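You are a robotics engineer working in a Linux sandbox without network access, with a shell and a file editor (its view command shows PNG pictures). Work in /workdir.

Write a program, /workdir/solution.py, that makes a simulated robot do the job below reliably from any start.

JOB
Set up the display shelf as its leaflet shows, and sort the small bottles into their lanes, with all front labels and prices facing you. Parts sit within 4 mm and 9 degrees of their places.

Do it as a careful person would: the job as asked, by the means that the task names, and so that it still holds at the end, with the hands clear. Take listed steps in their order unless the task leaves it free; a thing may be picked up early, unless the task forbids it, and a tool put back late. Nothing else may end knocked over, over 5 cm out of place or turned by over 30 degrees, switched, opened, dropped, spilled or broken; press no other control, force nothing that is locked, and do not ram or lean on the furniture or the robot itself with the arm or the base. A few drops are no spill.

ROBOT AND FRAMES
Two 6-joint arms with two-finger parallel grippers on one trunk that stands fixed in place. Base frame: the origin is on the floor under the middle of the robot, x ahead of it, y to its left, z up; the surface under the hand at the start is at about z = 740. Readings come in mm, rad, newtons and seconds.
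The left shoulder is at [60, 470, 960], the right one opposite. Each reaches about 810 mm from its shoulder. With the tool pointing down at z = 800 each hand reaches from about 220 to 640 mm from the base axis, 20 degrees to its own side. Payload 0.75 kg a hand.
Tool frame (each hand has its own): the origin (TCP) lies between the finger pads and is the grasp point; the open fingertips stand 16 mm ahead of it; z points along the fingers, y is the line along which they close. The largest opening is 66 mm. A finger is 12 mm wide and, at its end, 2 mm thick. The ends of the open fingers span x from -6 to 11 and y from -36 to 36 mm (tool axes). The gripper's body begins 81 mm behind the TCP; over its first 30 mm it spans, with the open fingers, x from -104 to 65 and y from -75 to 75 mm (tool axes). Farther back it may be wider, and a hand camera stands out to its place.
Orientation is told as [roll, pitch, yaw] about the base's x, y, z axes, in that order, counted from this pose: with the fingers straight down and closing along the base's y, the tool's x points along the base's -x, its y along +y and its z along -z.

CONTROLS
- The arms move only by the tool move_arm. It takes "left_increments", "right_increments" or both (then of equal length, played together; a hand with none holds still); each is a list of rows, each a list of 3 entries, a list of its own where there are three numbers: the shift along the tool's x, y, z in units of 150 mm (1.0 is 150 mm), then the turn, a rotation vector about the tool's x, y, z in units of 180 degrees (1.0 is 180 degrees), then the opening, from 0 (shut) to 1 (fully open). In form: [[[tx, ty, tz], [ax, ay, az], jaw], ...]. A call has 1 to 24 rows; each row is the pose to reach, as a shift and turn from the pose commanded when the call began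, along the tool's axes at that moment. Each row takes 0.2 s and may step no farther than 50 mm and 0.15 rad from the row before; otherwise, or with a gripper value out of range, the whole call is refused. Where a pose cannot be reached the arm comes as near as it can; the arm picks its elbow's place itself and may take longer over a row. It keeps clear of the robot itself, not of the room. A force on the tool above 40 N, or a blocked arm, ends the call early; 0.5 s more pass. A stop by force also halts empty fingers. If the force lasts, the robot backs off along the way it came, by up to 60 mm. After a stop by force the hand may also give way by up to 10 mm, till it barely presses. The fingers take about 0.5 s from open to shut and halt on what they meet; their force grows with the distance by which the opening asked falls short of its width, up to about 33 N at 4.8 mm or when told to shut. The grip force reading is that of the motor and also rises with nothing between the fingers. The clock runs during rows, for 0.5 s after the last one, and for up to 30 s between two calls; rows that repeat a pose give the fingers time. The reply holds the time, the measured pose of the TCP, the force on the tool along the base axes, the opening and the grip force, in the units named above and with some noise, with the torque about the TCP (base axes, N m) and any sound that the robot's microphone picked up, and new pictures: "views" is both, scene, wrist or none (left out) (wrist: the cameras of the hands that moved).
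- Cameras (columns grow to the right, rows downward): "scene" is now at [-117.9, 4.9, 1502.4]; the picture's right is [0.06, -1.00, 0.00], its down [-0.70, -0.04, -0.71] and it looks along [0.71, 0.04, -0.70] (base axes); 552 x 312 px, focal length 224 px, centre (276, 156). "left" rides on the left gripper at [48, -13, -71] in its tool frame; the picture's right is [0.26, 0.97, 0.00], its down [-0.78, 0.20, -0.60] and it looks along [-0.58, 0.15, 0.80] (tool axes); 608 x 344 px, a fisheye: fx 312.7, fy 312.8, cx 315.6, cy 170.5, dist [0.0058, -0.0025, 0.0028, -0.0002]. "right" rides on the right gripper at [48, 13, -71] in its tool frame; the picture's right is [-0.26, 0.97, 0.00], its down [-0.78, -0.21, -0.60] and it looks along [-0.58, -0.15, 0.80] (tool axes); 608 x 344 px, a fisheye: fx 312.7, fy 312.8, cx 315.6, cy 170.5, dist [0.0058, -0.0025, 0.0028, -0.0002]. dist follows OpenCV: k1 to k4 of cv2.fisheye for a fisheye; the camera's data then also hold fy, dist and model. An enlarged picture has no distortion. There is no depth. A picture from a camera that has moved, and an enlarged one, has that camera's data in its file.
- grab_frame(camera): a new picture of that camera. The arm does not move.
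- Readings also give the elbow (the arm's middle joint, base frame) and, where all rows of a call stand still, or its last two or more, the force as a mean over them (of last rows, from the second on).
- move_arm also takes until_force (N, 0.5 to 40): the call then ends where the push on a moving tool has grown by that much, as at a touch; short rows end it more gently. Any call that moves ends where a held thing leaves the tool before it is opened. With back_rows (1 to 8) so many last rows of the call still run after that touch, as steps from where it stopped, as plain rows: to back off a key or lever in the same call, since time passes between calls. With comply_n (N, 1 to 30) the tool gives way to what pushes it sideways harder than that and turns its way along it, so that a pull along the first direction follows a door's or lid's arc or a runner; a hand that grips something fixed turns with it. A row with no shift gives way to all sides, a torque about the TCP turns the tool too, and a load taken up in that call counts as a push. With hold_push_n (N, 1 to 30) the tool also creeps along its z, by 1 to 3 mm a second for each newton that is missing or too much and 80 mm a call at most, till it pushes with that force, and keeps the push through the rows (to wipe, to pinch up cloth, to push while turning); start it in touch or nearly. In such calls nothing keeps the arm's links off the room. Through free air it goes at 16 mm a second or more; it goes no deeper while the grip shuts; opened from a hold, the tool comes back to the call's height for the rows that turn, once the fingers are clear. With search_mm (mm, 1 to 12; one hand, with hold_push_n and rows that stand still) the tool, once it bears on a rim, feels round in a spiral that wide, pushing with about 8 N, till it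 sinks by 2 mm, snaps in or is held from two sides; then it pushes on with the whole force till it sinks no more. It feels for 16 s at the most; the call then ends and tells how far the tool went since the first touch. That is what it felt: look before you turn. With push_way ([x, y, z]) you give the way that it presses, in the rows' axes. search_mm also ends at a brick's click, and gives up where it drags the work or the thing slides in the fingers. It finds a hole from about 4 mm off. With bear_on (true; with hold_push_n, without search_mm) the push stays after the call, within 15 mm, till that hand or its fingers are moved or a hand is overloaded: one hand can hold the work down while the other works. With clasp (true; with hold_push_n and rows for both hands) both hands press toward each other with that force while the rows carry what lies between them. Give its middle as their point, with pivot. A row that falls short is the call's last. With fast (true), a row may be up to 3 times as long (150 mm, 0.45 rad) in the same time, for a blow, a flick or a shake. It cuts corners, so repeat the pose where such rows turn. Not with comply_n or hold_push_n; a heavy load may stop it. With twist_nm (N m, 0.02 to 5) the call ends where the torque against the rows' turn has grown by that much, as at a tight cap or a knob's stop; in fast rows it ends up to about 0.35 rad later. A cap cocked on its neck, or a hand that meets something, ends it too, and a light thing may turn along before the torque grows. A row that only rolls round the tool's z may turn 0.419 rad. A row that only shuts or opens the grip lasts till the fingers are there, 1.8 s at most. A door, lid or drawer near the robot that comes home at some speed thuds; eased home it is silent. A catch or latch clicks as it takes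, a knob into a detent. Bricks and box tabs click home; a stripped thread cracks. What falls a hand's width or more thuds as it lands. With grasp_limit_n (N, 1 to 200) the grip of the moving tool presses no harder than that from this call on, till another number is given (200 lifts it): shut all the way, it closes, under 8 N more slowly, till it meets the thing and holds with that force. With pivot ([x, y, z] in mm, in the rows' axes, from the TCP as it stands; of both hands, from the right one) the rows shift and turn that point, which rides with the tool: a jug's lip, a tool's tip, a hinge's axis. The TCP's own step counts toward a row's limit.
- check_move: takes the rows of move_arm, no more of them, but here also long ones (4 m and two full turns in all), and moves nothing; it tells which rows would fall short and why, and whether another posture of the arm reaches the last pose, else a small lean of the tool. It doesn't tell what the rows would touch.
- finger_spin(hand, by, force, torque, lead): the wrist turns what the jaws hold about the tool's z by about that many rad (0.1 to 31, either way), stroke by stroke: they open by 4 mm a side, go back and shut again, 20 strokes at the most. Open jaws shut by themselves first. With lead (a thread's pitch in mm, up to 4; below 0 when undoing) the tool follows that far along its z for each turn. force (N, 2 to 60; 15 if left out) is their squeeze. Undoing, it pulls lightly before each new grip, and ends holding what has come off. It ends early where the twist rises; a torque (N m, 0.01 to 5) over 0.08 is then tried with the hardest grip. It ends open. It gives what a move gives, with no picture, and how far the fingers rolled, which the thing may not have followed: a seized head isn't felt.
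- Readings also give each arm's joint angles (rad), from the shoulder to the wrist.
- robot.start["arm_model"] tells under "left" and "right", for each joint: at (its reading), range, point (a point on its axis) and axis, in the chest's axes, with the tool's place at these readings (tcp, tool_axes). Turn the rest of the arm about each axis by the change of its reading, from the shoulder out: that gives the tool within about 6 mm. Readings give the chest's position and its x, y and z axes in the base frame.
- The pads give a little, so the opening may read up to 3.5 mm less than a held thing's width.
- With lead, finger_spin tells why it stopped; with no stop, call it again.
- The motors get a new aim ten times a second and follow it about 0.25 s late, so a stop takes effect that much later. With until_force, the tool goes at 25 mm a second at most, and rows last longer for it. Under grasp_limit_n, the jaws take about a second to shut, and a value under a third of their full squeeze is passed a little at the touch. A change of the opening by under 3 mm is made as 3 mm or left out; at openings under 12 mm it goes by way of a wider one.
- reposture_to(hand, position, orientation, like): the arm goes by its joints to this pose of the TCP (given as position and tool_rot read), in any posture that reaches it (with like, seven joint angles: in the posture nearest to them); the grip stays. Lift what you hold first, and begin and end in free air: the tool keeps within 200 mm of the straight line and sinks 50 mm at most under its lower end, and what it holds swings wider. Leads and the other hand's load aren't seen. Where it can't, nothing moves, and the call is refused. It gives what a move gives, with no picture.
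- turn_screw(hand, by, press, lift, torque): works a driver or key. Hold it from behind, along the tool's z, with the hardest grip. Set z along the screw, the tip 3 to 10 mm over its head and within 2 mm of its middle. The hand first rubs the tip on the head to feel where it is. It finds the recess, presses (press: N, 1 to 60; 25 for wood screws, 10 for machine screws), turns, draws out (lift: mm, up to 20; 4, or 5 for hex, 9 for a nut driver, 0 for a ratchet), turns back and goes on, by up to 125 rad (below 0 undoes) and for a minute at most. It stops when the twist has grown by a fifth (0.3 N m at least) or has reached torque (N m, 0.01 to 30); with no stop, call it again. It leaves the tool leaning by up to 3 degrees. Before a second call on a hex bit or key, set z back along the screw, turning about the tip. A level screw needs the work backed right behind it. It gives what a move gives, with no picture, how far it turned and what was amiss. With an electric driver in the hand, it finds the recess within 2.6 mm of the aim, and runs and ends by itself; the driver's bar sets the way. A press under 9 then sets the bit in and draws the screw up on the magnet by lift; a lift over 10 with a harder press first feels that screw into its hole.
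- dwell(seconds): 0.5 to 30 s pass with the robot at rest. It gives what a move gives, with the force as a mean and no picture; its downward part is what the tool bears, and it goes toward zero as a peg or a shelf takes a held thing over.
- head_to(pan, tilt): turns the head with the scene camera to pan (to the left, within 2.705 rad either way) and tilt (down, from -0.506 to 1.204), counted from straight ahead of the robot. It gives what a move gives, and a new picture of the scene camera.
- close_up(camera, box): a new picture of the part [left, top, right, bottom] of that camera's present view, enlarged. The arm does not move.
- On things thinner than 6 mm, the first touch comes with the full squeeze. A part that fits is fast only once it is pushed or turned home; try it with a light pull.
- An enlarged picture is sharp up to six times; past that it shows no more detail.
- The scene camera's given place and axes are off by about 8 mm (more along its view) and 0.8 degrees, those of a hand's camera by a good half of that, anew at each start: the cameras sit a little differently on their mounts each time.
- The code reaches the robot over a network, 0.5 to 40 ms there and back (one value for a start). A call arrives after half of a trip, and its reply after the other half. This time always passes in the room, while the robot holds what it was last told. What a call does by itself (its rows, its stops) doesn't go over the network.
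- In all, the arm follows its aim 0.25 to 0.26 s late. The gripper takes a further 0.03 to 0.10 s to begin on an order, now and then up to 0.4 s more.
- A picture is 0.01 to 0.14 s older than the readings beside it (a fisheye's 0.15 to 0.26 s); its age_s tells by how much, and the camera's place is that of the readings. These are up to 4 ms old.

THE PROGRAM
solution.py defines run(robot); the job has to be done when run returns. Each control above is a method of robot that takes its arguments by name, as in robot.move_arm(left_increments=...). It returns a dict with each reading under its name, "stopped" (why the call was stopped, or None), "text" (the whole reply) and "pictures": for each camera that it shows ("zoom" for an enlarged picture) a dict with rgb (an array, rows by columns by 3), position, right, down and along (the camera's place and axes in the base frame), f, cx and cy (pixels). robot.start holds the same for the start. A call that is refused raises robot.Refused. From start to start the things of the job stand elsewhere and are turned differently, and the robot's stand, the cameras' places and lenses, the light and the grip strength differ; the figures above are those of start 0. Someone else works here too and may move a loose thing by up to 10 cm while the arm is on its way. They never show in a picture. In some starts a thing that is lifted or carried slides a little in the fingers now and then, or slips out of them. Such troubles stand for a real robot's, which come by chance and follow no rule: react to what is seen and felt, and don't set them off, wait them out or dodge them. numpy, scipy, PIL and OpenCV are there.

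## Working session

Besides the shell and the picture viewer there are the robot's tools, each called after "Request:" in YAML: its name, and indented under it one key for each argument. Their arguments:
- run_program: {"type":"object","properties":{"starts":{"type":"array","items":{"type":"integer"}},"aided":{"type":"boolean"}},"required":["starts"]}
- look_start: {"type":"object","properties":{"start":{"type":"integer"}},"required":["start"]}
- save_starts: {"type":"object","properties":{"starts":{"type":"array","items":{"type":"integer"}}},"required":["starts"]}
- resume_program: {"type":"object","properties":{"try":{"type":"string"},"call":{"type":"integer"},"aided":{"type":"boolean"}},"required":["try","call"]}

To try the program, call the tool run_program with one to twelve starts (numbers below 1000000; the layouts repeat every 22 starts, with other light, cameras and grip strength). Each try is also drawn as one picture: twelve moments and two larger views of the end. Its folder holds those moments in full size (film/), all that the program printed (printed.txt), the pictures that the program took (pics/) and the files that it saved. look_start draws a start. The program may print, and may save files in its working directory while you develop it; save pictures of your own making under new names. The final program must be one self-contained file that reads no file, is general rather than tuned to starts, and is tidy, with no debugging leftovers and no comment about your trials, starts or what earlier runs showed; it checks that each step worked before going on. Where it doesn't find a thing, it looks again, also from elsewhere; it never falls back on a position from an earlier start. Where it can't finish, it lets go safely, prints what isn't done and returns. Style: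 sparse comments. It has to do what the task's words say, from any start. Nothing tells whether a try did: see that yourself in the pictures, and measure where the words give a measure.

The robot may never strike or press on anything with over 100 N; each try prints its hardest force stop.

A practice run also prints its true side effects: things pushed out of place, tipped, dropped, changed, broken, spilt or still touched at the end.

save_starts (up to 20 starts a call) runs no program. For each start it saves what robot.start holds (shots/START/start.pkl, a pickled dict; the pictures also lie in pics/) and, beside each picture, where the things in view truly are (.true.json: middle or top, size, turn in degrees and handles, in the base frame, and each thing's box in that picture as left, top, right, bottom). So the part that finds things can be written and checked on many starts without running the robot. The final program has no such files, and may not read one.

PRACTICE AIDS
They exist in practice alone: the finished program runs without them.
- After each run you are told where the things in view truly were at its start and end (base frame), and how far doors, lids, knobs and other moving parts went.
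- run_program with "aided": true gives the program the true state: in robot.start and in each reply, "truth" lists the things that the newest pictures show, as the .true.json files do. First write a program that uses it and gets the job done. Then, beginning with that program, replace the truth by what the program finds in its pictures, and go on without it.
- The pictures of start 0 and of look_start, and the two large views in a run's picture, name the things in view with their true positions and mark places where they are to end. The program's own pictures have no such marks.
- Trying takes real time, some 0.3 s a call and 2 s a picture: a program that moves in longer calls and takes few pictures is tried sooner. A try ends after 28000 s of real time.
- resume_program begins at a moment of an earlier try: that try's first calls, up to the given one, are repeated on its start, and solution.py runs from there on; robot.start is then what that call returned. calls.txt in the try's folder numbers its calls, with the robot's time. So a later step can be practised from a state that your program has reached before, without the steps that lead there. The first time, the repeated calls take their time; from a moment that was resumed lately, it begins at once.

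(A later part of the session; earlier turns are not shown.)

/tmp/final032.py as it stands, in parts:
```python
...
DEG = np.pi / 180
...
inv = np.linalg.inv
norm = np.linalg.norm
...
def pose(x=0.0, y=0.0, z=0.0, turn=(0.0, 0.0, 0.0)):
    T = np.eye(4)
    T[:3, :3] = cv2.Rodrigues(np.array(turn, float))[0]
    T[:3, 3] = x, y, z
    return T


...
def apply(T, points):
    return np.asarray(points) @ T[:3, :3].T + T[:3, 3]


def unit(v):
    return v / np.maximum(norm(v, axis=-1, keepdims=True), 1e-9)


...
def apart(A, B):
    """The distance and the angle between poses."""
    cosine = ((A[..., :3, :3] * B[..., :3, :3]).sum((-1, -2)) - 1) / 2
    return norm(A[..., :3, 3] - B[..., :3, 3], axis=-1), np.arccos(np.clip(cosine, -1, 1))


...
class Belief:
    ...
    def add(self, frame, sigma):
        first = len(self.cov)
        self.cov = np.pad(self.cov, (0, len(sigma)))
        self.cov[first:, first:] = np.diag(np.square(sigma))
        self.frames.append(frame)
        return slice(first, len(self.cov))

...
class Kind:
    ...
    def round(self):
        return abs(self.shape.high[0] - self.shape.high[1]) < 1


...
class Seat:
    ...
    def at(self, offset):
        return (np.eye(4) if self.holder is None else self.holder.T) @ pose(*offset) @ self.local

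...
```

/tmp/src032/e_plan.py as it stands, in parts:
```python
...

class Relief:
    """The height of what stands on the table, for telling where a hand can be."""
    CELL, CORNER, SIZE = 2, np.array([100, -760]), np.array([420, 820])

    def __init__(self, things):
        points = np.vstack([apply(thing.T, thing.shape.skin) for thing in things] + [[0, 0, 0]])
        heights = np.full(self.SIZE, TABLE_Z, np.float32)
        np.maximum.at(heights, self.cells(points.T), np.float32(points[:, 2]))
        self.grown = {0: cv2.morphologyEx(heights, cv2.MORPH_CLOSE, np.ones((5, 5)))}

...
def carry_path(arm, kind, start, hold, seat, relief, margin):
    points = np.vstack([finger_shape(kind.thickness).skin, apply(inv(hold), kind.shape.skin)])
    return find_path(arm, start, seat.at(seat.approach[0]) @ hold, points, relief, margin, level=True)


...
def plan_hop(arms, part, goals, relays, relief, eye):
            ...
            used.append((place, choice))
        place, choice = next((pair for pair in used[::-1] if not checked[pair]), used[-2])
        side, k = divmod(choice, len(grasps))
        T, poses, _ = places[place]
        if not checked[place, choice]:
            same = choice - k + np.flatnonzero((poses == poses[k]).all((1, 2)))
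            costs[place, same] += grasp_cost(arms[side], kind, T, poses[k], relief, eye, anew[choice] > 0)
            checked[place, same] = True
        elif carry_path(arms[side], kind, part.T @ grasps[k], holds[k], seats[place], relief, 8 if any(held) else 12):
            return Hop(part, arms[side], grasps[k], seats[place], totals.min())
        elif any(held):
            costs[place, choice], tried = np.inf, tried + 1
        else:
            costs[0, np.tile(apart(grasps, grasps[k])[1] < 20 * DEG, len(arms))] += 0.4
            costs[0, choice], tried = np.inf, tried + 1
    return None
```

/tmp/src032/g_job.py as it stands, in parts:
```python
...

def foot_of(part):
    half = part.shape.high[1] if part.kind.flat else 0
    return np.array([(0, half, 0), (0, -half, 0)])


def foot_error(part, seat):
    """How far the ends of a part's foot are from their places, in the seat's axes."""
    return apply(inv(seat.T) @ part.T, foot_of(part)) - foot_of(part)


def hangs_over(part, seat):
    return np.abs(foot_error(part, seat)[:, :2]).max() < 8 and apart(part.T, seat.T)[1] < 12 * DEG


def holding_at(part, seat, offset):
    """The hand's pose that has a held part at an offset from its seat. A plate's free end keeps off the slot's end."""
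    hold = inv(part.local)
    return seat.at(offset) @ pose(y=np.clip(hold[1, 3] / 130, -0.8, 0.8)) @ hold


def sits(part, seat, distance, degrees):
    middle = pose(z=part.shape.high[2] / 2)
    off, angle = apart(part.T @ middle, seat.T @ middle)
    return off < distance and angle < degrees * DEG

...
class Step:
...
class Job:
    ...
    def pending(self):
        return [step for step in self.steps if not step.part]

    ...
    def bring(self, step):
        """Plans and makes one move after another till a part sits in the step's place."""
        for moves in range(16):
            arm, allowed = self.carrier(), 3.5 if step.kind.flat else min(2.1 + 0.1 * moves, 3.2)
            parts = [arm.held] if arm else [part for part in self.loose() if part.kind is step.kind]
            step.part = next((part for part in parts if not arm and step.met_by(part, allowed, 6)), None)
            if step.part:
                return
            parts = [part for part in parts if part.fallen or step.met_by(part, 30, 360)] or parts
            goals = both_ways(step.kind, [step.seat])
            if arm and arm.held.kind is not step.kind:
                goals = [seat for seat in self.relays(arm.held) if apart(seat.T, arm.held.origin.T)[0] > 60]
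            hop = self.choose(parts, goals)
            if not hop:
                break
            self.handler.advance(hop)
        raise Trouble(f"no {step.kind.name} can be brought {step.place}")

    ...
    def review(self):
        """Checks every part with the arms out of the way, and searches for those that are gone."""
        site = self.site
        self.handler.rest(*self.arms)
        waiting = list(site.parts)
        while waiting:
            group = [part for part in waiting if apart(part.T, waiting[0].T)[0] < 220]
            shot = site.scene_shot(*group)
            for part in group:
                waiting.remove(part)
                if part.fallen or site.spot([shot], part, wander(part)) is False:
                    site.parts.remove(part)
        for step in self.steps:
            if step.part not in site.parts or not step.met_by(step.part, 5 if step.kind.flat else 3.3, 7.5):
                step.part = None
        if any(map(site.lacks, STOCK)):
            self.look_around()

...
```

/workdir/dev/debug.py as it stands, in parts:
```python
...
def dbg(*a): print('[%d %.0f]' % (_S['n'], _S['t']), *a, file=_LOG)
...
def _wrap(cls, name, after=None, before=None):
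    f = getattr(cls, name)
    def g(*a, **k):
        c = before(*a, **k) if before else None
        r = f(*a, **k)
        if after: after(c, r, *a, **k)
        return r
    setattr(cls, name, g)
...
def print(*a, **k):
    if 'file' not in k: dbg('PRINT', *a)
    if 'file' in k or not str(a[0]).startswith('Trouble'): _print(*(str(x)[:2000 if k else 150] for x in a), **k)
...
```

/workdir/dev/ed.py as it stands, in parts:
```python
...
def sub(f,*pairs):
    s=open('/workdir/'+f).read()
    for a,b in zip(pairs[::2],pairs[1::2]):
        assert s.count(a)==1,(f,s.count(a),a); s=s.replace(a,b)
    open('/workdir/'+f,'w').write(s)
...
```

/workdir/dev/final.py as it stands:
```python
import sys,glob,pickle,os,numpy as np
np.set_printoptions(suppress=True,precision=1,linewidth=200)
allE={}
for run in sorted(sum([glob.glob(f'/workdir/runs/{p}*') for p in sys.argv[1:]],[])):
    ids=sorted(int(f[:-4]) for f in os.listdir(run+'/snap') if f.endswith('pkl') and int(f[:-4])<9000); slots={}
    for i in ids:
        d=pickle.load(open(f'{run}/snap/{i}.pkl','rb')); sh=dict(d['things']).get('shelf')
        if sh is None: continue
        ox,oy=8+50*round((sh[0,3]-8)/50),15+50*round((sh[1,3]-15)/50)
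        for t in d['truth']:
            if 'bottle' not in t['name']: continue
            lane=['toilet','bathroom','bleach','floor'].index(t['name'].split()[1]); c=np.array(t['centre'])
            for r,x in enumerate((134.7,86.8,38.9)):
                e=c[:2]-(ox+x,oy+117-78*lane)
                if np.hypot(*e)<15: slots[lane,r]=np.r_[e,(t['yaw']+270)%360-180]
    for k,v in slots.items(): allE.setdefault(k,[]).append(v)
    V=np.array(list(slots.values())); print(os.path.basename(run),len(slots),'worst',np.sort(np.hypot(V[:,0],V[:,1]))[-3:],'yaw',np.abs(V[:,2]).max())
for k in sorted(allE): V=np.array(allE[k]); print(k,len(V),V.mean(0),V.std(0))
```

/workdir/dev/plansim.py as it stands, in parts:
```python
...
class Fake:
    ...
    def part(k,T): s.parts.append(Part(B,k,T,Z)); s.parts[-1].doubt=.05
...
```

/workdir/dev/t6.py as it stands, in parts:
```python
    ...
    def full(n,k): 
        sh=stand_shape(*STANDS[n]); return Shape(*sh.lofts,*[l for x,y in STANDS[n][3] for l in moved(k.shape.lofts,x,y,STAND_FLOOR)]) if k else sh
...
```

View /workdir/m.png

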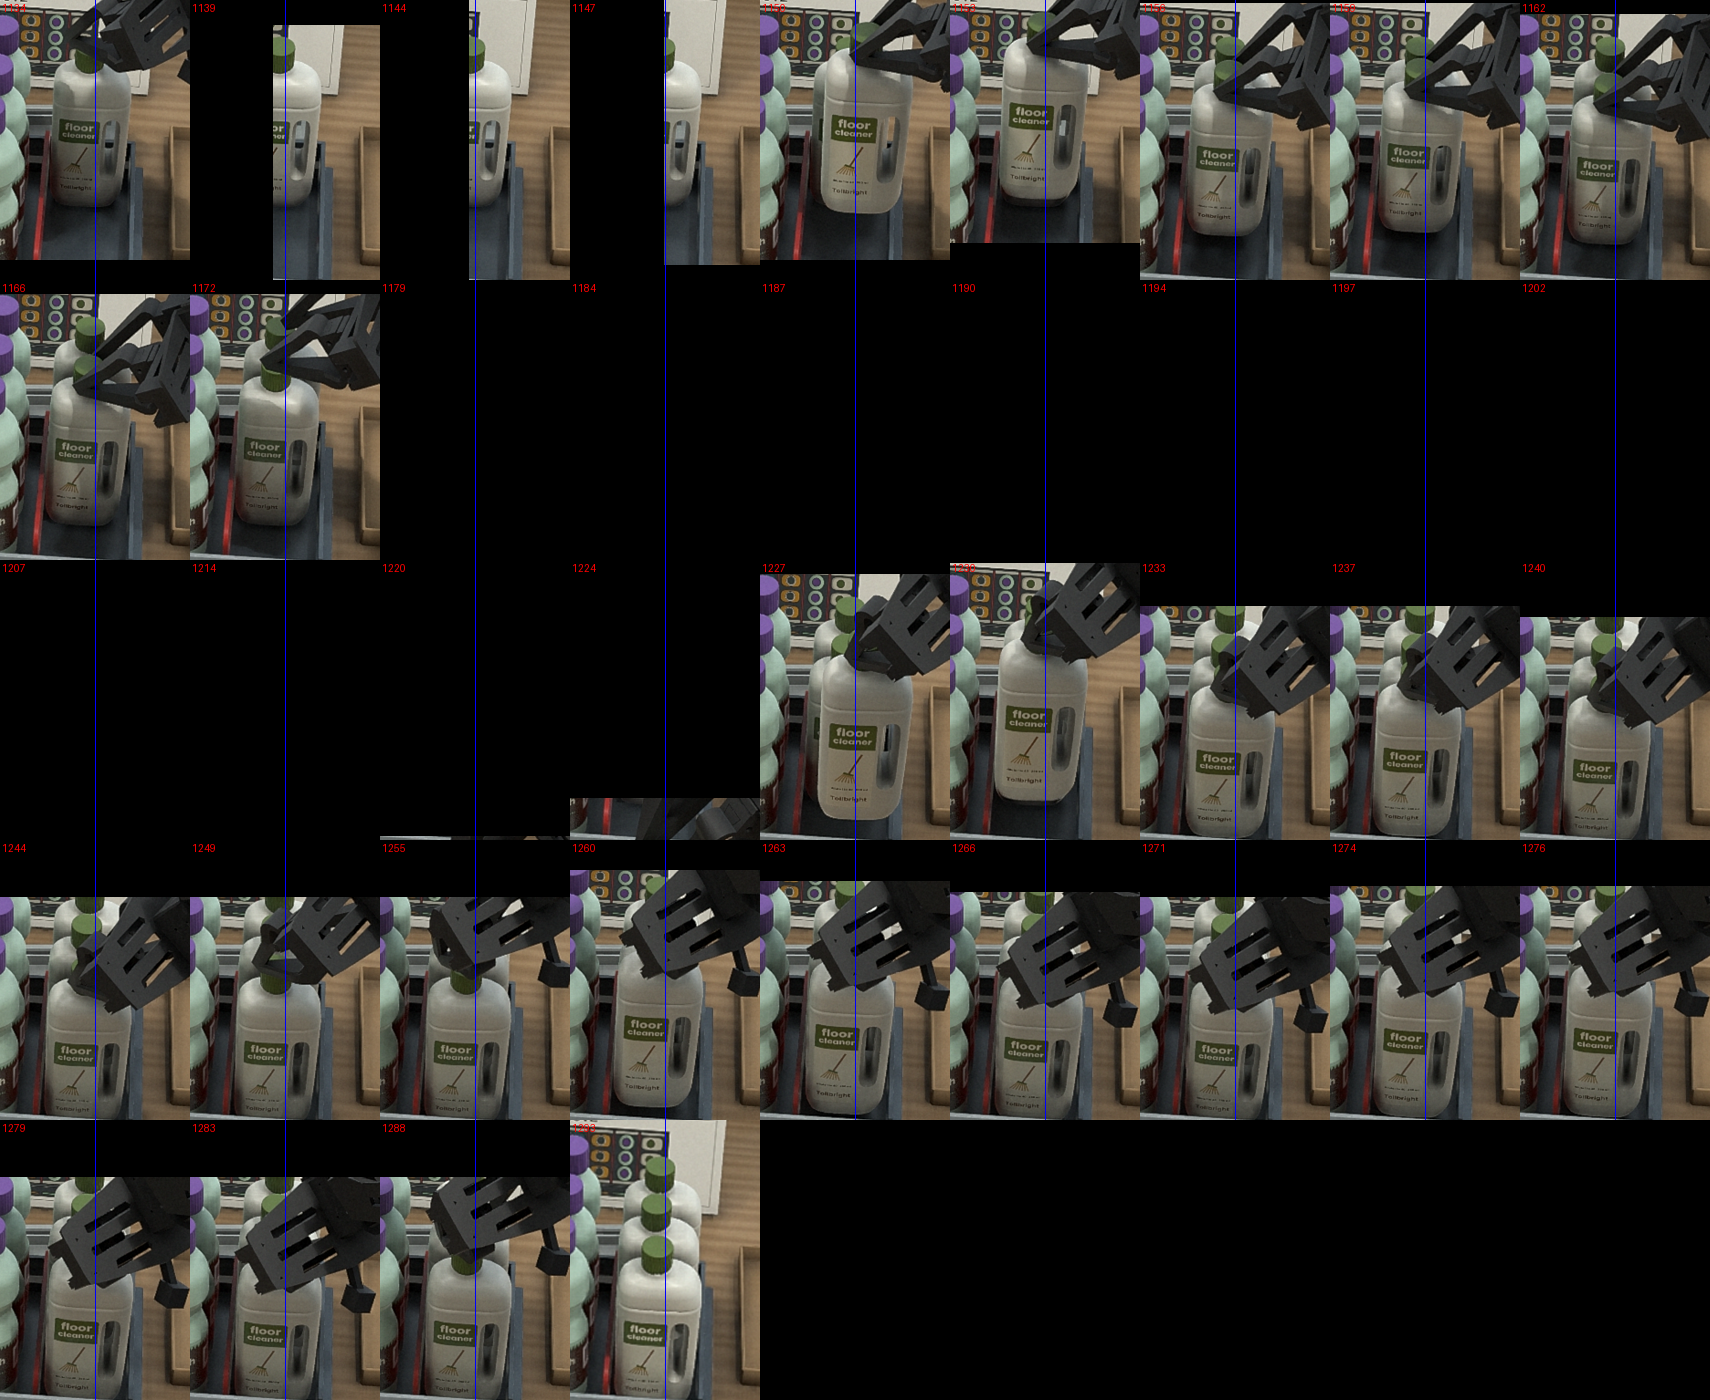

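```bash
cd /workdir && rm -rf runs/032*/pics runs/033*/pics runs/034*/pics && python3 - <<'EOF'
import glob,re,numpy as np,os
np.set_printoptions(suppress=True,precision=2,linewidth=200)
names=['toilet cleaner','bathroom cleaner','bleach','floor cleaner']
rel=[]
arr=lambda l,k: np.array(re.findall(r'\[([^\]]*)\]',l)[k].replace(',',' ').split(),float)
for run in sorted(sum([glob.glob(f'runs/{p}*') for p in ('022','023','030','031')],[])):
    for l in open(run+'/log.txt'):
        if 'PICK' in l: tz=arr(l,2); tx=arr(l,3)
        if 'CARRY' in l: side=l.split()[3]; seat=arr(l,1)
        if '   release' in l: last=np.r_[arr(l,1)[:3],arr(l,2)]
        if 'DONE' in l and 'ticket' not in l and any(x in l for x in names) and seat[2]>750:
            rel.append(np.r_[side=='left',[x in l for x in names].index(True),last,arr(l,1),seat[:2],tz,tx])
rel=np.array(rel)
for s in (1,0):
    for k in range(4):
        m=(rel[:,0]==s)&(rel[:,1]==k)
        if m.sum()>2: print('left' if s else 'right',names[k],m.sum(),'release',rel[m,2:8].mean(0),'done',rel[m][:,[8,9,13]].mean(0),rel[m][:,[8,9,13]].std(0))
out=rel[:,14:16]-np.c_[np.full(len(rel),60),np.where(rel[:,0],470,-470)]; out/=np.linalg.norm(out,axis=1)[:,None]
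for g in (0,.4,.6,.7,.8,1):
    e=np.linalg.norm(rel[:,8:10]-g*out,axis=1); print(g,np.sqrt((e**2).mean()).round(2),[(e>t).mean().round(2) for t in (1.8,2,2.3,3)])
EOF
```

```text
left toilet cleaner 77 release [ 0.61 -0.44 -0.07  0.05  0.06  0.02] done [ 0.43 -0.65 -0.41] [0.79 0.93 1.43]
left bathroom cleaner 48 release [ 0.76 -0.46  0.49  0.06  0.28 -0.05] done [ 0.47 -0.26 -0.15] [0.89 0.8  0.46]
left bleach 45 release [ 0.49 -0.51 -0.13  0.09  0.08  0.15] done [ 0.42 -0.47 -0.1 ] [0.82 0.64 1.39]
left floor cleaner 14 release [ 0.44 -0.89  0.21 -0.07 -0.04 -0.01] done [ 0.62 -0.73 -0.16] [1.4  1.08 1.01]
right bathroom cleaner 23 release [ 0.32  0.27 -0.4  -0.02  0.07  0.03] done [-0.13  0.16 -0.23] [0.54 0.68 0.58]
right bleach 24 release [ 0.43  0.79  0.02 -0.03  0.14  0.04] done [0.56 0.78 0.59] [0.78 0.66 1.42]
right floor cleaner 67 release [ 0.71  0.52 -0.06  0.05 -0.   -0.07] done [ 1.19  0.5  -0.01] [0.75 0.81 0.61]
0 1.45 [np.float64(0.24), np.float64(0.15), np.float64(0.08), np.float64(0.01)]
0.4 1.28 [np.float64(0.12), np.float64(0.1), np.float64(0.05), np.float64(0.0)]
0.6 1.24 [np.float64(0.12), np.float64(0.08), np.float64(0.03), np.float64(0.01)]
0.7 1.23 [np.float64(0.11), np.float64(0.08), np.float64(0.04), np.float64(0.01)]
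0.8 1.23 [np.float64(0.12), np.float64(0.08), np.float64(0.03), np.float64(0.01)]
1 1.25 [np.float64(0.13), np.float64(0.08), np.float64(0.04), np.float64(0.02)]
```

```bash
cd /workdir/dev && python3 - <<'EOF'
from ed import sub
sub('src/g_job.py', '''    """The hand's pose that has a held part at an offset from its seat. A plate's free end keeps off the slot's end."""
    hold = inv(part.local)
    return seat.at(offset) @ pose(y=np.clip(hold[1, 3] / 130, -0.8, 0.8)) @ hold
''', '''    """The hand's pose that has a held part at an offset from its seat.

    A plate's free end keeps off the slot's end. A bottle is aimed short, as the arm gives outward on setting it down.
    """
    hold = inv(part.local)
    if part.kind.flat:
        return seat.at(offset) @ pose(y=np.clip(hold[1, 3] / 130, -0.8, 0.8)) @ hold
    return pose(*0.7 * unit((part.parent.base.T - seat.T)[:2, 3])) @ seat.at(offset) @ hold
''', 'min(2.1 + 0.1 * moves, 3.2)', 'min(1.9 + 0.07 * moves, 2.8)', '5 if step.kind.flat else 3.3, 7.5', '5 if step.kind.flat else 3, 7.5')
EOF
cat > regrip.py <<'EOF'

_G = dict(first=True, bad=set())
_review = Job.review
def _forced(job):
    _review(job)
    if _G['first'] and not job.pending():
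        _G['first'] = False
        rng = np.random.default_rng(_S['n'])
        for lane in range(4):
            s = job.steps[8 + 3 * lane + int(rng.integers(2))]
            dbg('FORCED', s.kind.name, s.place)
            _G['bad'].add(s.part); s.part = None
Job.review = _forced
_met = Step.met_by
Step.met_by = lambda s, part, d, deg: _met(s, part, d, deg) and (d > 20 or part not in _G['bad'])
_wrap(Handler, 'release', None, lambda h, arm, seat: _G['bad'].discard(arm.held))
EOF
cd .. && ./build.sh dev/debug.py dev/regrip.py && awk 'length>120' src/*.py | wc -l
```

```text
2242 solution.py
0
```

Request:
run_program:
  starts: [260,261,262,263]
  aided: true

```text
start 260: the program ran to its end; ended at 1515 s after 1311 calls; force stops 0; side effects: none; picture: runs/035_start260/film.png
truly, at the start (base frame, mm): lane divider middle [405.0, 449.0, 775.0], turned -116.0 degrees; lane divider middle [436.0, 435.0, 775.0], turned -116.0 degrees; lane divider middle [466.0, 420.0, 775.0], turned -116.0 degrees; front guard middle [692.0, 133.0, 768.0], turned -87.0 degrees; toilet cleaner ticket middle [457.0, -238.0, 771.0], turned -79.0 degrees; bathroom cleaner ticket middle [392.0, -153.0, 771.0], turned -79.0 degrees; bleach ticket middle [410.0, -247.0, 771.0], turned -79.0 degrees; floor cleaner ticket middle [439.0, -144.0, 771.0], turned -79.0 degrees; small bleach bottle middle [605.0, 563.0, 837.0], turned 50.0 degrees; small toilet cleaner bottle middle [604.0, 477.0, 829.0], turned -82.0 degrees; small floor cleaner bottle middle [604.0, 387.0, 829.0], turned 82.0 degrees; small bathroom cleaner bottle middle [683.0, 563.0, 829.0], turned -104.0 degrees; small toilet cleaner bottle middle [683.0, 474.0, 829.0], turned 105.0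 degrees; small bleach bottle middle [682.0, 387.0, 837.0], turned -160.0 degrees; small bathroom cleaner bottle middle [579.0, -134.0, 829.0], turned 101.0 degrees; small floor cleaner bottle middle [587.0, -221.0, 829.0], turned -95.0 degrees
truly, at the end (base frame, mm): lane divider middle [545.0, 115.0, 783.0], turned 0.0 degrees; lane divider middle [546.0, 193.0, 783.0], turned 0.0 degrees; lane divider middle [544.0, 37.0, 783.0], turned 0.0 degrees; front guard middle [458.0, 115.0, 776.0], turned -90.0 degrees; toilet cleaner ticket middle [433.0, 231.0, 779.0], turned -90.0 degrees; bathroom cleaner ticket middle [433.0, 153.0, 779.0], turned -90.0 degrees; bleach ticket middle [433.0, 76.0, 779.0], turned -90.0 degrees; floor cleaner ticket middle [433.0, -2.0, 779.0], turned -90.0 degrees; small bleach bottle middle [592.0, 76.0, 849.0], turned -90.0 degrees; small toilet cleaner bottle middle [592.0, 232.0, 841.0], turned -87.0 degrees; small floor cleaner bottle middle [498.0, -3.0, 842.0], turned -90.0 degrees; small bathroom cleaner bottle middle [594.0, 154.0, 841.0], turned -89.0 degrees; small toilet cleaner bottle middle [496.0, 232.0, 841.0], turned -88.0 degrees; small bleach bottle middle [545.0, 77.0, 849.0], turned -90.0 degrees; small bathroom cleaner bottle middle [544.0, 155.0, 841.0], turned -91.0 degrees; small floor cleaner bottle middle [594.0, -2.0, 842.0], turned -88.0 degrees
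Stopped: the bleach does not get in the back of lane 3.
Not done: the bleach in the back of lane 3, the floor cleaner in the middle of lane 4.

start 261: the program ran to its end; ended at 1350 s after 1178 calls; force stops 0; side effects: none; picture: runs/035_start261/film.png
truly, at the start (base frame, mm): lane divider middle [320.0, 366.0, 775.0], turned -103.0 degrees; lane divider middle [353.0, 359.0, 775.0], turned -103.0 degrees; lane divider middle [386.0, 351.0, 775.0], turned -103.0 degrees; front guard middle [644.0, 63.0, 768.0], turned -90.0 degrees; toilet cleaner ticket middle [424.0, -296.0, 771.0], turned -90.0 degrees; bathroom cleaner ticket middle [376.0, -200.0, 771.0], turned -90.0 degrees; bleach ticket middle [376.0, -296.0, 771.0], turned -90.0 degrees; floor cleaner ticket middle [424.0, -200.0, 771.0], turned -90.0 degrees; small bleach bottle middle [523.0, 486.0, 837.0], turned 55.0 degrees; small toilet cleaner bottle middle [530.0, 400.0, 829.0], turned -77.0 degrees; small floor cleaner bottle middle [537.0, 311.0, 829.0], turned 87.0 degrees; small bathroom cleaner bottle middle [601.0, 492.0, 829.0], turned -99.0 degrees; small toilet cleaner bottle middle [608.0, 403.0, 829.0], turned 110.0 degrees; small bleach bottle middle [615.0, 317.0, 837.0], turned -155.0 degrees; small bathroom cleaner bottle middle [516.0, -172.0, 829.0], turned 96.0 degrees; small floor cleaner bottle middle [516.0, -260.0, 829.0], turned -100.0 degrees
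truly, at the end (base frame, mm): lane divider middle [496.0, 143.0, 783.0], turned 0.0 degrees; lane divider middle [495.0, 65.0, 783.0], turned -180.0 degrees; lane divider middle [496.0, -13.0, 783.0], turned 180.0 degrees; front guard middle [408.0, 66.0, 776.0], turned -90.0 degrees; toilet cleaner ticket middle [383.0, 182.0, 779.0], turned -90.0 degrees; bathroom cleaner ticket middle [383.0, 105.0, 779.0], turned -90.0 degrees; bleach ticket middle [383.0, 27.0, 779.0], turned -90.0 degrees; floor cleaner ticket middle [383.0, -51.0, 779.0], turned -90.0 degrees; small bleach bottle middle [495.0, 25.0, 849.0], turned -91.0 degrees; small toilet cleaner bottle middle [542.0, 183.0, 841.0], turned -87.0 degrees; small floor cleaner bottle middle [449.0, -52.0, 842.0], turned -90.0 degrees; small bathroom cleaner bottle middle [544.0, 104.0, 841.0], turned -90.0 degrees; small toilet cleaner bottle middle [495.0, 182.0, 841.0], turned -89.0 degrees; small bleach bottle middle [542.0, 25.0, 849.0], turned -90.0 degrees; small bathroom cleaner bottle middle [448.0, 104.0, 841.0], turned -90.0 degrees; small floor cleaner bottle middle [286.0, 156.0, 826.0], turned -87.0 degrees
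Stopped: the bleach does not get in the back of lane 3.
Not done: the bleach in the back of lane 3, the floor cleaner in the back of lane 4.

start 262: the program ran to its end; ended at 1406 s after 1187 calls; force stops 0; side effects: none; picture: runs/035_start262/film.png
truly, at the start (base frame, mm): lane divider middle [316.0, 384.0, 775.0], turned -103.0 degrees; lane divider middle [349.0, 376.0, 775.0], turned -103.0 degrees; lane divider middle [382.0, 368.0, 775.0], turned -103.0 degrees; front guard middle [625.0, 84.0, 768.0], turned -90.0 degrees; toilet cleaner ticket middle [343.0, -303.0, 771.0], turned -117.0 degrees; bathroom cleaner ticket middle [345.0, -196.0, 771.0], turned -117.0 degrees; bleach ticket middle [300.0, -281.0, 771.0], turned -117.0 degrees; floor cleaner ticket middle [387.0, -218.0, 771.0], turned -117.0 degrees; small bleach bottle middle [517.0, 512.0, 837.0], turned 56.0 degrees; small toilet cleaner bottle middle [526.0, 426.0, 829.0], turned -76.0 degrees; small floor cleaner bottle middle [536.0, 337.0, 829.0], turned 88.0 degrees; small bathroom cleaner bottle middle [594.0, 521.0, 829.0], turned -98.0 degrees; small toilet cleaner bottle middle [604.0, 432.0, 829.0], turned 111.0 degrees; small bleach bottle middle [614.0, 346.0, 837.0], turned -154.0 degrees; small bathroom cleaner bottle middle [531.0, -189.0, 829.0], turned 93.0 degrees; small floor cleaner bottle middle [526.0, -276.0, 829.0], turned -103.0 degrees
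truly, at the end (base frame, mm): lane divider middle [496.0, 143.0, 783.0], turned 0.0 degrees; lane divider middle [495.0, 65.0, 783.0], turned -180.0 degrees; lane divider middle [494.0, -13.0, 783.0], turned 0.0 degrees; front guard middle [408.0, 65.0, 776.0], turned -90.0 degrees; toilet cleaner ticket middle [383.0, 182.0, 779.0], turned -90.0 degrees; bathroom cleaner ticket middle [383.0, 105.0, 779.0], turned -90.0 degrees; bleach ticket middle [383.0, 27.0, 779.0], turned -90.0 degrees; floor cleaner ticket middle [383.0, -51.0, 779.0], turned -90.0 degrees; small bleach bottle middle [544.0, 25.0, 849.0], turned -90.0 degrees; small toilet cleaner bottle middle [543.0, 183.0, 841.0], turned -89.0 degrees; small floor cleaner bottle middle [446.0, -50.0, 842.0], turned -88.0 degrees; small bathroom cleaner bottle middle [540.0, 105.0, 841.0], turned -89.0 degrees; small toilet cleaner bottle middle [494.0, 182.0, 841.0], turned -88.0 degrees; small bleach bottle middle [494.0, 25.0, 849.0], turned -90.0 degrees; small bathroom cleaner bottle middle [447.0, 105.0, 841.0], turned -91.0 degrees; small floor cleaner bottle middle [299.0, -4.0, 826.0], turned 1.0 degrees
Stopped: the bleach does not get in the back of lane 3.
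Not done: the bleach in the back of lane 3, the floor cleaner in the back of lane 4.

start 263: the program ran to its end; ended at 1470 s after 1250 calls; force stops 0; side effects: none; picture: runs/035_start263/film.png
truly, at the start (base frame, mm): lane divider middle [376.0, 331.0, 775.0], turned -96.0 degrees; lane divider middle [410.0, 328.0, 775.0], turned -96.0 degrees; lane divider middle [443.0, 324.0, 775.0], turned -96.0 degrees; front guard middle [635.0, 15.0, 768.0], turned -87.0 degrees; toilet cleaner ticket middle [355.0, -322.0, 771.0], turned -101.0 degrees; bathroom cleaner ticket middle [326.0, -219.0, 771.0], turned -101.0 degrees; bleach ticket middle [308.0, -313.0, 771.0], turned -101.0 degrees; floor cleaner ticket middle [373.0, -228.0, 771.0], turned -101.0 degrees; small bleach bottle middle [547.0, 441.0, 837.0], turned 50.0 degrees; small toilet cleaner bottle middle [547.0, 355.0, 829.0], turned -82.0 degrees; small floor cleaner bottle middle [547.0, 265.0, 829.0], turned 82.0 degrees; small bathroom cleaner bottle middle [625.0, 441.0, 829.0], turned -104.0 degrees; small toilet cleaner bottle middle [625.0, 352.0, 829.0], turned 105.0 degrees; small bleach bottle middle [625.0, 265.0, 837.0], turned -160.0 degrees; small bathroom cleaner bottle middle [526.0, -230.0, 829.0], turned 97.0 degrees; small floor cleaner bottle middle [529.0, -317.0, 829.0], turned -99.0 degrees
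truly, at the end (base frame, mm): lane divider middle [496.0, 93.0, 783.0], turned -180.0 degrees; lane divider middle [495.0, -63.0, 783.0], turned 0.0 degrees; lane divider middle [496.0, 15.0, 783.0], turned -180.0 degrees; front guard middle [408.0, 15.0, 776.0], turned -90.0 degrees; toilet cleaner ticket middle [383.0, 132.0, 779.0], turned -90.0 degrees; bathroom cleaner ticket middle [383.0, 55.0, 779.0], turned -90.0 degrees; bleach ticket middle [383.0, -23.0, 779.0], turned -90.0 degrees; floor cleaner ticket middle [383.0, -101.0, 779.0], turned -90.0 degrees; small bleach bottle middle [543.0, -23.0, 849.0], turned -89.0 degrees; small toilet cleaner bottle middle [542.0, 132.0, 841.0], turned -89.0 degrees; small floor cleaner bottle middle [447.0, -101.0, 842.0], turned -90.0 degrees; small bathroom cleaner bottle middle [495.0, 55.0, 841.0], turned -90.0 degrees; small toilet cleaner bottle middle [494.0, 130.0, 841.0], turned -89.0 degrees; small bleach bottle middle [447.0, -25.0, 849.0], turned -91.0 degrees; small bathroom cleaner bottle middle [448.0, 55.0, 841.0], turned -90.0 degrees; small floor cleaner bottle middle [543.0, -101.0, 842.0], turned -87.0 degrees
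The display is set up.
```

```bash
cd /workdir && rm -rf runs/035*/pics; python3 dev/split.py 035; python3 dev/final.py 035 | head -4; for r in runs/035*; do echo $r; awk '/FORCED/{f=1} f' $r/log.txt | grep "FORCED\|PICK\|CARRY\|DONE\|PRINT\|TEXT\|REVIEW\|None" | grep -v " fit " | cut -c1-190; done
```

```text
035_start260 true-est mean [0.12 0.09] std [0.49 0.41]
035_start261 true-est mean [ 0.15 -0.11] std [0.44 0.28]
035_start262 true-est mean [-0.55  0.26] std [0.43 0.38]
035_start263 true-est mean [-0.22  0.08] std [0.51 0.38]
30 est residual [0.17 0.09] [0.96 0.79] true [0.05 0.17] [0.99 0.9 ] true-est [-0.12  0.08] [0.54 0.39]
toilet cleaner 8 est [-0.21 -0.12] [0.86 0.7 ] true-est [-0.3   0.12] [0.64 0.36]
bathroom cleaner 8 est [0.35 0.54] [1.13 0.52] true-est [-0.15  0.09] [0.6  0.36]
bleach 8 est [ 0.13 -0.35] [0.9  0.88] true-est [-0.14 -0.03] [0.3  0.31]
floor cleaner 6 est [0.48 0.34] [0.69 0.63] true-est [0.19 0.16] [0.44 0.51]
worst true [1.3  1.3  1.3  1.49 1.49 1.64 2.1  2.15 2.19 2.88]
left 36 at release [ 0.17 -0.12] [0.76 0.71] done [ 0.12 -0.02] [0.94 0.91] change [-0.05  0.1 ] [0.83 0.61]
right 29 at release [0.3 0.3] [0.73 0.75] done [0.52 0.43] [0.88 0.82] change [0.22 0.12] [0.61 0.54]
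035_start260 8 worst [1.3 1.3 1.5] yaw 3.0
035_start261 8 worst [1.3 2.1 3.4] yaw 4.0
035_start262 8 worst [2.2 2.5 2.9] yaw 2.0
035_start263 8 worst [1.  1.5 2.2] yaw 3.0
runs/035_start260
[1120 1316] FORCED toilet cleaner in the middle of lane 1
[1120 1316] FORCED bathroom cleaner in the back of lane 2
[1120 1316] FORCED bleach in the back of lane 3
[1120 1316] FORCED floor cleaner in the middle of lane 4
[1120 1316] PICK left toilet cleaner [538. 232. 756.  -0.  -0.   1.] tool z [0.01, -0.58, -0.82] x [0.01, -0.82, 0.58] at [  0.  16. 144.] room 0.36
[1157 1351] DONE toilet cleaner [ 0.1 -0.4 -0.7 -0.   0.4 -0.2]  wall 1454 cpu 132
[1157 1351] PICK left bathroom cleaner [584. 155. 756.  -0.  -0.   0.] tool z [0.57, 0.0, -0.82] x [0.82, 0.01, 0.57] at [ -7.   0. 162.] room 0.30
[1220 1416] DONE bathroom cleaner [ 1.4  1.9 -0.4 -0.   0.   0.6] est-true [-7.4  2.4  0.2] yaw 1 tilt 0/0 wall 1534 cpu 137
[1220 1416] PICK left bathroom cleaner [588. 157. 756.  -0.   0.   1.] tool z [0.62, 0.01, -0.79] x [-0.79, -0.01, -0.62] at [ -1.   0. 166.] room 0.30
[1263 1460] DONE bathroom cleaner [ 1.   0.5 -0.2 -0.   0.   0.4] est-true [-7.9  2.   0.4] yaw -1 tilt 0/0 wall 1587 cpu 141
[1263 1460]   plan bleach None 0.4s
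[1263 1460]   plan bleach None 0.4s
[1263 1460] PICK left floor cleaner [540.   1. 756.   0.   0.   2.] tool z [0.94, 0.03, -0.34] x [-0.34, -0.01, -0.94] at [ -5.   4. 167.] room 0.22
[1273 1473] CARRY left floor cleaner [ 290.    0.  740.   -0.   -0. -120.]
[1294 1496] DONE floor cleaner [ 0.4  0.5 -0.1  0.6  0.   1.6]  wall 1628 cpu 145
[1294 1496]   plan bleach None 0.4s
[1294 1496] PRINT Trouble: no bleach can be brought in the back of lane 3.
[1299 1504] REVIEW 2.2/0 1.6/1 0.7/0 0.4/0 1.1/1 1.8/1 0.4/0 0.1/0 1.4/1 0.9/1 1.2/0 1.3/1 0.8/2 0.7/1 None 1.6/0 1.1/0 1.0/0 None 1.1/0 shelf [452.6 116.5 740.    0.    0.    0.1]
[1299 1504]   plan bleach None 0.4s
[1299 1504] PRINT Trouble: no bleach can be brought in the back of lane 3.
[1301 1504] REVIEW 2.2/1 1.7/1 0.6/0 0.4/0 1.2/1 1.7/1 0.4/0 0.2/0 1.7/1 0.9/1 1.2/0 1.3/1 0.7/2 0.6/1 None 1.6/0 1.1/0 0.9/0 None 1.1/0 shelf [452.6 116.5 740.    0.    0.    0.1]
[1301 1504]   plan bleach None 0.4s
[1301 1504] PRINT Trouble: no bleach can be brought in the back of lane 3.
[1303 1504] REVIEW 2.3/1 1.7/1 0.6/0 0.5/0 1.2/1 1.7/1 0.4/0 0.2/0 1.6/2 0.9/1 1.2/0 1.3/2 0.7/3 0.6/1 None 1.6/0 1.1/0 0.9/0 None 1.1/0 shelf [452.7 116.5 740.    0.    0.    0.1]
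[1303 1504]   plan bleach None 0.4s
[1303 1504] PRINT Trouble: no bleach can be brought in the back of lane 3.
[1305 1504] REVIEW 2.4/1 1.7/1 0.6/0 0.5/0 1.4/1 1.7/1 0.4/0 0.2/0 1.6/2 0.9/1 1.2/0 1.6/3 0.7/3 0.6/1 None 1.6/0 1.1/0 0.9/0 None 1.1/0 shelf [452.7 116.5 740.    0.    0.    0.1]
[1305 1504]   plan bleach None 0.4s
[1305 1504] PRINT Trouble: no bleach can be brought in the back of lane 3.
[1307 1504] REVIEW 2.9/1 1.6/1 0.6/0 0.5/0 1.5/1 1.7/1 0.4/0 0.2/0 1.6/2 0.8/1 1.2/0 1.8/3 0.7/4 0.6/1 None 1.6/0 1.1/0 0.9/0 None 1.1/0 shelf [452.7 116.5 740.    0.    0.    0.1]
[1307 1504]   plan bleach None 0.4s
[1307 1504] PRINT Trouble: no bleach can be brought in the back of lane 3.
[1309 1504] REVIEW 2.9/1 1.6/1 0.6/0 0.5/0 1.6/1 1.7/1 0.4/0 0.2/0 1.5/2 0.8/1 1.2/0 2.0/3 0.8/4 0.6/1 None 1.6/0 1.1/0 0.9/0 None 1.1/0 shelf [452.7 116.5 740.    0.    0.    0.1]
[1309 1504]   plan bleach None 0.3s
[1309 1504] PRINT Trouble: no bleach can be brought in the back of lane 3.
[1311 1504] REVIEW 2.9/1 1.6/1 0.6/0 0.5/0 1.7/2 1.7/1 0.4/0 0.2/0 1.5/2 0.8/1 1.2/0 2.0/2 0.8/4 0.7/1 None 1.7/0 1.2/0 0.9/0 None 1.1/1 shelf [452.7 116.5 740.    0.    0.    0.1]
[1311 1504]   plan bleach None 0.3s
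[1311 1504] PRINT Trouble: no bleach can be brought in the back of lane 3.
[1311 1504] PRINT Stopped: the bleach does not get in the back of lane 3.
[1311 1504] PRINT Not done: the bleach in the back of lane 3, the floor cleaner in the middle of lane 4.
runs/035_start261
[1057 1207] FORCED toilet cleaner in the middle of lane 1
[1057 1207] FORCED bathroom cleaner in the back of lane 2
[1057 1207] FORCED bleach in the back of lane 3
[1057 1207] FORCED floor cleaner in the back of lane 4
[1057 1207] PICK left toilet cleaner [497. 188. 756.   0.   0.  -1.] tool z [-0.0, -0.34, -0.94] x [-0.01, -0.94, 0.34] at [  0.  15. 145.] room 0.37
[1081 1233] DONE toilet cleaner [ 2.   2.1 -0.1  0.   0.   1.3] est-true [ 3.7  5.9 -0.6] yaw 1 tilt 0/0 wall 1357 cpu 142
[1081 1233] PICK left toilet cleaner [500. 190. 756.   0.   0.   2.] tool z [0.02, -0.72, -0.69] x [-0.02, 0.69, -0.72] at [  0.  11. 147.] room 0.45
[1107 1264] DONE toilet cleaner [ 0.2 -0.4  0.  -0.   0.1 -0.5] est-true [ 3.1  5.4 -0.4] yaw -1 tilt 0/0 wall 1391 cpu 144
[1107 1264] PICK left bathroom cleaner [546. 111. 756.  -0.   0.   1.] tool z [0.57, 0.01, -0.82] x [0.82, 0.01, 0.57] at [ -7.   0. 162.] room 0.30
[1131 1289] DONE bathroom cleaner [ 1.7 -0.2  0.1 -0.   0.1 -0.3] est-true [3.7 6.2 0.7] yaw 0 tilt 0/0 wall 1421 cpu 147
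[1131 1289]   plan bleach None 0.2s
[1131 1289]   plan bleach None 0.2s
[1131 1289] PICK right floor cleaner [548. -44. 757.  -0.   0.  -0.] tool z [0.0, 0.81, -0.59] x [-0.0, -0.59, -0.81] at [ -0.   0. 168.] room 0.23
[1144 1312] CARRY right floor cleaner [290. 160. 740.   0.   0.   0.]
[1168 1336] DONE floor cleaner [-0.1  0.5  0.2 -0.   0.1  1.6] est-true [ 3.9  4.5 -0.3] yaw -1 tilt 0/0 wall 1468 cpu 151
[1168 1336]   plan bleach None 0.2s
[1168 1336] PRINT Trouble: no bleach can be brought in the back of lane 3.
[1172 1344] REVIEW 0.8/0 1.0/0 0.2/0 0.5/1 1.0/1 0.4/0 0.4/0 0.5/0 1.4/1 0.4/1 0.4/0 1.8/0 0.8/1 0.8/0 None 0.8/1 1.6/0 None 1.7/0 1.8/0 shelf [412.7  70.6 740.   -0.   -0.    0.4]
[1172 1344]   plan bleach None 0.2s
[1172 1344] PRINT Trouble: no bleach can be brought in the back of lane 3.
[1173 1344] REVIEW 0.7/0 1.0/0 0.3/0 0.5/0 0.5/1 0.4/0 0.2/0 0.5/0 1.4/1 0.4/1 0.4/0 1.7/0 0.8/1 0.8/0 None 0.8/1 1.6/0 None 1.7/0 1.7/1 shelf [412.7  70.6 740.   -0.   -0.    0.4]
[1173 1344]   plan bleach None 0.2s
[1173 1344] PRINT Trouble: no bleach can be brought in the back of lane 3.
[1174 1344] REVIEW 0.7/0 1.1/1 0.3/0 0.6/0 0.5/1 0.4/0 0.2/0 0.5/0 1.4/1 0.4/1 0.4/0 1.7/0 0.8/1 0.8/0 None 0.8/1 1.6/0 None 1.7/0 1.7/1 shelf [412.7  70.6 740.   -0.   -0.    0.4]
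[1174 1344]   plan bleach None 0.2s
[1174 1344] PRINT Trouble: no bleach can be brought in the back of lane 3.
[1175 1344] REVIEW 0.6/0 1.0/1 0.3/0 0.6/0 0.5/2 0.4/0 0.1/0 0.5/0 1.4/1 0.4/1 0.4/0 1.7/1 0.8/1 0.8/0 None 0.8/1 1.6/0 None 1.8/0 1.7/1 shelf [412.7  70.6 740.   -0.   -0.    0.4]
[1175 1344]   plan bleach None 0.2s
[1175 1344] PRINT Trouble: no bleach can be brought in the back of lane 3.
[1176 1344] REVIEW 0.6/0 0.9/1 0.3/0 0.6/0 0.6/2 0.4/0 0.1/0 0.5/0 1.4/1 0.4/1 0.4/0 1.7/1 0.8/1 0.8/0 None 0.8/1 1.6/0 None 1.8/0 1.7/1 shelf [412.7  70.6 740.   -0.   -0.    0.4]
[1176 1344]   plan bleach None 0.2s
[1176 1344] PRINT Trouble: no bleach can be brought in the back of lane 3.
[1177 1344] REVIEW 0.6/0 0.9/1 0.3/0 0.6/0 1.3/2 0.4/1 0.1/0 0.5/0 1.4/1 0.4/1 0.4/0 1.7/1 0.8/1 0.8/0 None 0.9/1 1.6/0 None 1.8/0 1.7/1 shelf [412.7  70.6 740.   -0.   -0.    0.4]
[1177 1344]   plan bleach None 0.2s
[1177 1344] PRINT Trouble: no bleach can be brought in the back of lane 3.
[1178 1344] REVIEW 0.6/0 1.0/1 0.3/0 0.6/0 1.9/3 0.4/1 0.2/1 0.5/0 1.4/1 0.4/1 0.4/0 1.7/1 0.8/1 0.8/0 None 0.9/1 1.6/0 None 1.8/0 1.7/1 shelf [412.7  70.6 740.   -0.   -0.    0.4]
[1178 1344]   plan bleach None 0.2s
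[1178 1344] PRINT Trouble: no bleach can be brought in the back of lane 3.
[1178 1344] PRINT Stopped: the bleach does not get in the back of lane 3.
[1178 1344] PRINT Not done: the bleach in the back of lane 3, the floor cleaner in the back of lane 4.
runs/035_start262
[1090 1282] FORCED toilet cleaner in the back of lane 1
[1090 1282] FORCED bathroom cleaner in the middle of lane 2
[1090 1282] FORCED bleach in the back of lane 3
[1090 1282] FORCED floor cleaner in the back of lane 4
[1090 1282] PICK left toilet cleaner [533. 186. 757.  -0.  -0.   1.] tool z [-0.14, -0.56, -0.82] x [-0.2, -0.8, 0.57] at [  2.  16. 144.] room 0.25
[1115 1308] DONE toilet cleaner [ 1.6 -0.   0.  -0.   0.   1. ] est-true [-8.7  3.3 -0.3] yaw 0 tilt 0/0 wall 1402 cpu 124
[1115 1308] PICK left bathroom cleaner [484. 108. 757.  -0.   0.   1.] tool z [0.33, -0.09, -0.94] x [0.91, -0.23, 0.34] at [ -6.   1. 163.] room 0.31
[1141 1341] DONE bathroom cleaner [-0.   0.2  0.2 -0.1 -0.   0.5]  wall 1437 cpu 127
[1141 1341]   plan bleach None 0.4s
[1141 1341]   plan bleach None 0.5s
[1141 1341] PICK right floor cleaner [535. -47. 757.   0.   0.  -1.] tool z [0.63, 0.35, -0.7] x [-0.61, -0.34, -0.72] at [ -2.   3. 168.] room 0.28
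[1154 1366] CARRY right floor cleaner [290.   0. 740.   0.   0.  90.]
[1177 1390] DONE floor cleaner [ 0.8 -0.4  0.2 -0.1  0.   1. ] est-true [-8.7  4.8 -0.3] yaw -0 tilt 0/0 wall 1486 cpu 131
[1177 1390]   plan bleach None 0.5s
[1177 1390] PRINT Trouble: no bleach can be brought in the back of lane 3.
[1181 1398] REVIEW 0.3/0 0.5/0 0.6/0 0.3/1 2.6/1 0.6/1 0.6/0 0.6/0 1.5/1 0.3/1 1.0/1 2.0/1 0.3/1 0.9/1 None 1.4/0 0.5/3 None 1.5/0 1.3/1 shelf [399.3  69.7 740.1  -0.   -0.    0.1]
[1181 1398]   plan bleach None 0.5s
[1181 1398] PRINT Trouble: no bleach can be brought in the back of lane 3.
[1182 1398] REVIEW 0.4/0 1.4/0 0.6/0 0.3/1 2.6/1 0.6/1 0.6/0 0.6/0 1.5/1 0.3/1 1.0/1 2.0/1 0.3/1 1.0/1 None 1.4/0 0.4/3 None 1.5/0 1.3/1 shelf [399.3  69.7 740.1  -0.   -0.    0.1]
[1182 1398]   plan bleach None 0.5s
[1182 1398] PRINT Trouble: no bleach can be brought in the back of lane 3.
[1183 1398] REVIEW 0.5/0 1.8/0 0.6/0 0.3/1 2.7/1 0.5/1 0.6/0 0.6/0 1.5/1 0.3/1 1.0/1 2.0/1 0.2/1 1.0/1 None 1.4/0 0.4/3 None 1.5/0 1.3/1 shelf [399.2  69.7 740.1  -0.   -0.    0.1]
[1183 1398]   plan bleach None 0.4s
[1183 1398] PRINT Trouble: no bleach can be brought in the back of lane 3.
[1184 1398] REVIEW 0.5/0 2.0/0 0.6/0 0.3/1 2.7/1 0.5/1 0.6/0 0.6/0 1.5/1 0.2/1 1.0/1 2.0/1 0.2/1 1.0/1 None 1.4/1 0.4/3 None 1.5/0 1.3/1 shelf [399.2  69.7 740.1  -0.   -0.    0.1]
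[1184 1398]   plan bleach None 0.4s
[1184 1398] PRINT Trouble: no bleach can be brought in the back of lane 3.
[1185 1398] REVIEW 0.5/0 2.1/1 0.6/0 0.3/1 2.8/1 0.5/1 0.6/1 0.6/0 1.4/1 0.2/1 1.0/1 2.0/1 0.2/1 1.0/1 None 1.4/1 0.4/3 None 1.5/0 1.3/1 shelf [399.2  69.7 740.1  -0.   -0.    0.1]
[1185 1398]   plan bleach None 0.4s
[1185 1398] PRINT Trouble: no bleach can be brought in the back of lane 3.
[1186 1398] REVIEW 0.6/0 2.1/1 0.6/0 0.3/1 2.8/1 0.5/1 0.6/1 0.6/0 1.4/0 0.2/1 1.0/1 2.0/1 0.3/1 1.0/1 None 1.3/1 0.4/3 None 1.5/0 1.3/1 shelf [399.2  69.7 740.1  -0.   -0.    0.1]
[1186 1398]   plan bleach None 0.5s
[1186 1398] PRINT Trouble: no bleach can be brought in the back of lane 3.
[1187 1398] REVIEW 0.6/0 2.1/1 0.6/0 0.3/0 2.8/1 0.5/1 0.6/1 0.6/0 1.4/0 0.2/1 1.0/1 2.0/1 0.2/1 1.0/0 None 1.3/1 0.4/3 None 1.5/0 1.3/1 shelf [399.2  69.7 740.1  -0.   -0.    0.1]
[1187 1398]   plan bleach None 0.4s
[1187 1398] PRINT Trouble: no bleach can be brought in the back of lane 3.
[1187 1398] PRINT Stopped: the bleach does not get in the back of lane 3.
[1187 1398] PRINT Not done: the bleach in the back of lane 3, the floor cleaner in the back of lane 4.
runs/035_start263
[1102 1311] FORCED toilet cleaner in the back of lane 1
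[1102 1311] FORCED bathroom cleaner in the middle of lane 2
[1102 1311] FORCED bleach in the middle of lane 3
[1102 1311] FORCED floor cleaner in the back of lane 4
[1102 1311] PICK left toilet cleaner [544. 120. 757.  -0.  -0.   1.] tool z [0.01, -0.94, -0.34] x [-0.0, 0.34, -0.94] at [  0.  14. 146.] room 0.37
[1126 1337] DONE toilet cleaner [ 2.  -0.6  0.1 -0.   0.   0.9] est-true [  0.2 -12.   -0.3] yaw -1 tilt 0/0 wall 1427 cpu 136
[1126 1337] PICK left toilet cleaner [545. 119. 757.  -0.   0.   0.] tool z [-0.24, -0.91, -0.34] x [0.09, 0.33, -0.94] at [  1.  14. 146.] room 0.22
[1151 1361] DONE toilet cleaner [ 0.4  0.3 -0.1  0.  -0.  -0.3] est-true [  1.6 -12.1  -0.5] yaw -2 tilt 0/0 wall 1455 cpu 138
[1151 1361] PICK left bathroom cleaner [494.  42. 757.  -0.   0.  -1.] tool z [0.72, -0.01, -0.7] x [-0.7, 0.01, -0.72] at [ -3.   0. 165.] room 0.32
[1178 1392] DONE bathroom cleaner [ 0.4  1.  -0.1 -0.  -0.   1. ] est-true [ -0.6 -11.4   0.6] yaw 0 tilt 0/0 wall 1488 cpu 140
[1178 1392] PICK right bleach [493. -35. 757.  -0.   0.  -1.] tool z [0.81, -0.01, -0.59] x [-0.59, 0.01, -0.81] at [ -4.   0. 181.] room 0.30
[1205 1425] DONE bleach [-0.2  0.5  0.  -0.  -0.   0.9]  wall 1528 cpu 143
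[1205 1425] PICK right floor cleaner [ 541. -114.  757.    0.   -0.   -1.] tool z [0.6, 0.15, -0.79] x [-0.76, -0.19, -0.62] at [ -1.   3. 169.] room 0.34
[1245 1462] DONE floor cleaner [-0.4  1.   0.   0.1  0.1 -0.5] est-true [ -2.8 -11.7   0.2] yaw -4 tilt 0/0 wall 1575 cpu 146
[1250 1469] REVIEW 2.2/0 2.9/0 0.6/0 0.4/0 0.2/0 0.6/0 0.4/0 1.0/0 0.4/0 1.5/2 1.1/0 1.9/3 1.3/1 1.3/1 1.0/2 0.7/1 0.9/1 0.8/0 0.6/0 0.6/1 shelf [407.8   5.  740.   -0.   -0.   -0.8]
[1250 1469] PRINT The display is set up.
```

```bash
cd /workdir/dev && python3 - <<'EOF'
from ed import sub
blk='''def foot_of(part):
    half = part.shape.high[1] if part.kind.flat else 0
    return np.array([(0, half, 0), (0, -half, 0)])


def foot_error(part, seat):
    """How far the ends of a part's foot are from their places, in the seat's axes."""
    return apply(inv(seat.T) @ part.T, foot_of(part)) - foot_of(part)


def hangs_over(part, seat):
    return np.abs(foot_error(part, seat)[:, :2]).max() < 8 and apart(part.T, seat.T)[1] < 12 * DEG


'''
sub('src/g_job.py', blk, '')
sub('src/e_plan.py', 'class Relief:\n', blk+'class Relief:\n',
'''        elif carry_path(arms[side], kind, part.T @ grasps[k], holds[k], seats[place], relief, 8 if any(held) else 12):
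''','''        elif (hangs_over(part, seats[place]) or
              carry_path(arms[side], kind, part.T @ grasps[k], holds[k], seats[place], relief, 8 if any(held) else 12)):
''')
sub('dev/regrip.py','int(rng.integers(2))','int(rng.integers(2)) * (lane != 2)')
EOF
cd .. && ./build.sh dev/debug.py dev/regrip.py && awk 'length>120' src/*.py | wc -l
```

```text
2243 solution.py
0
```

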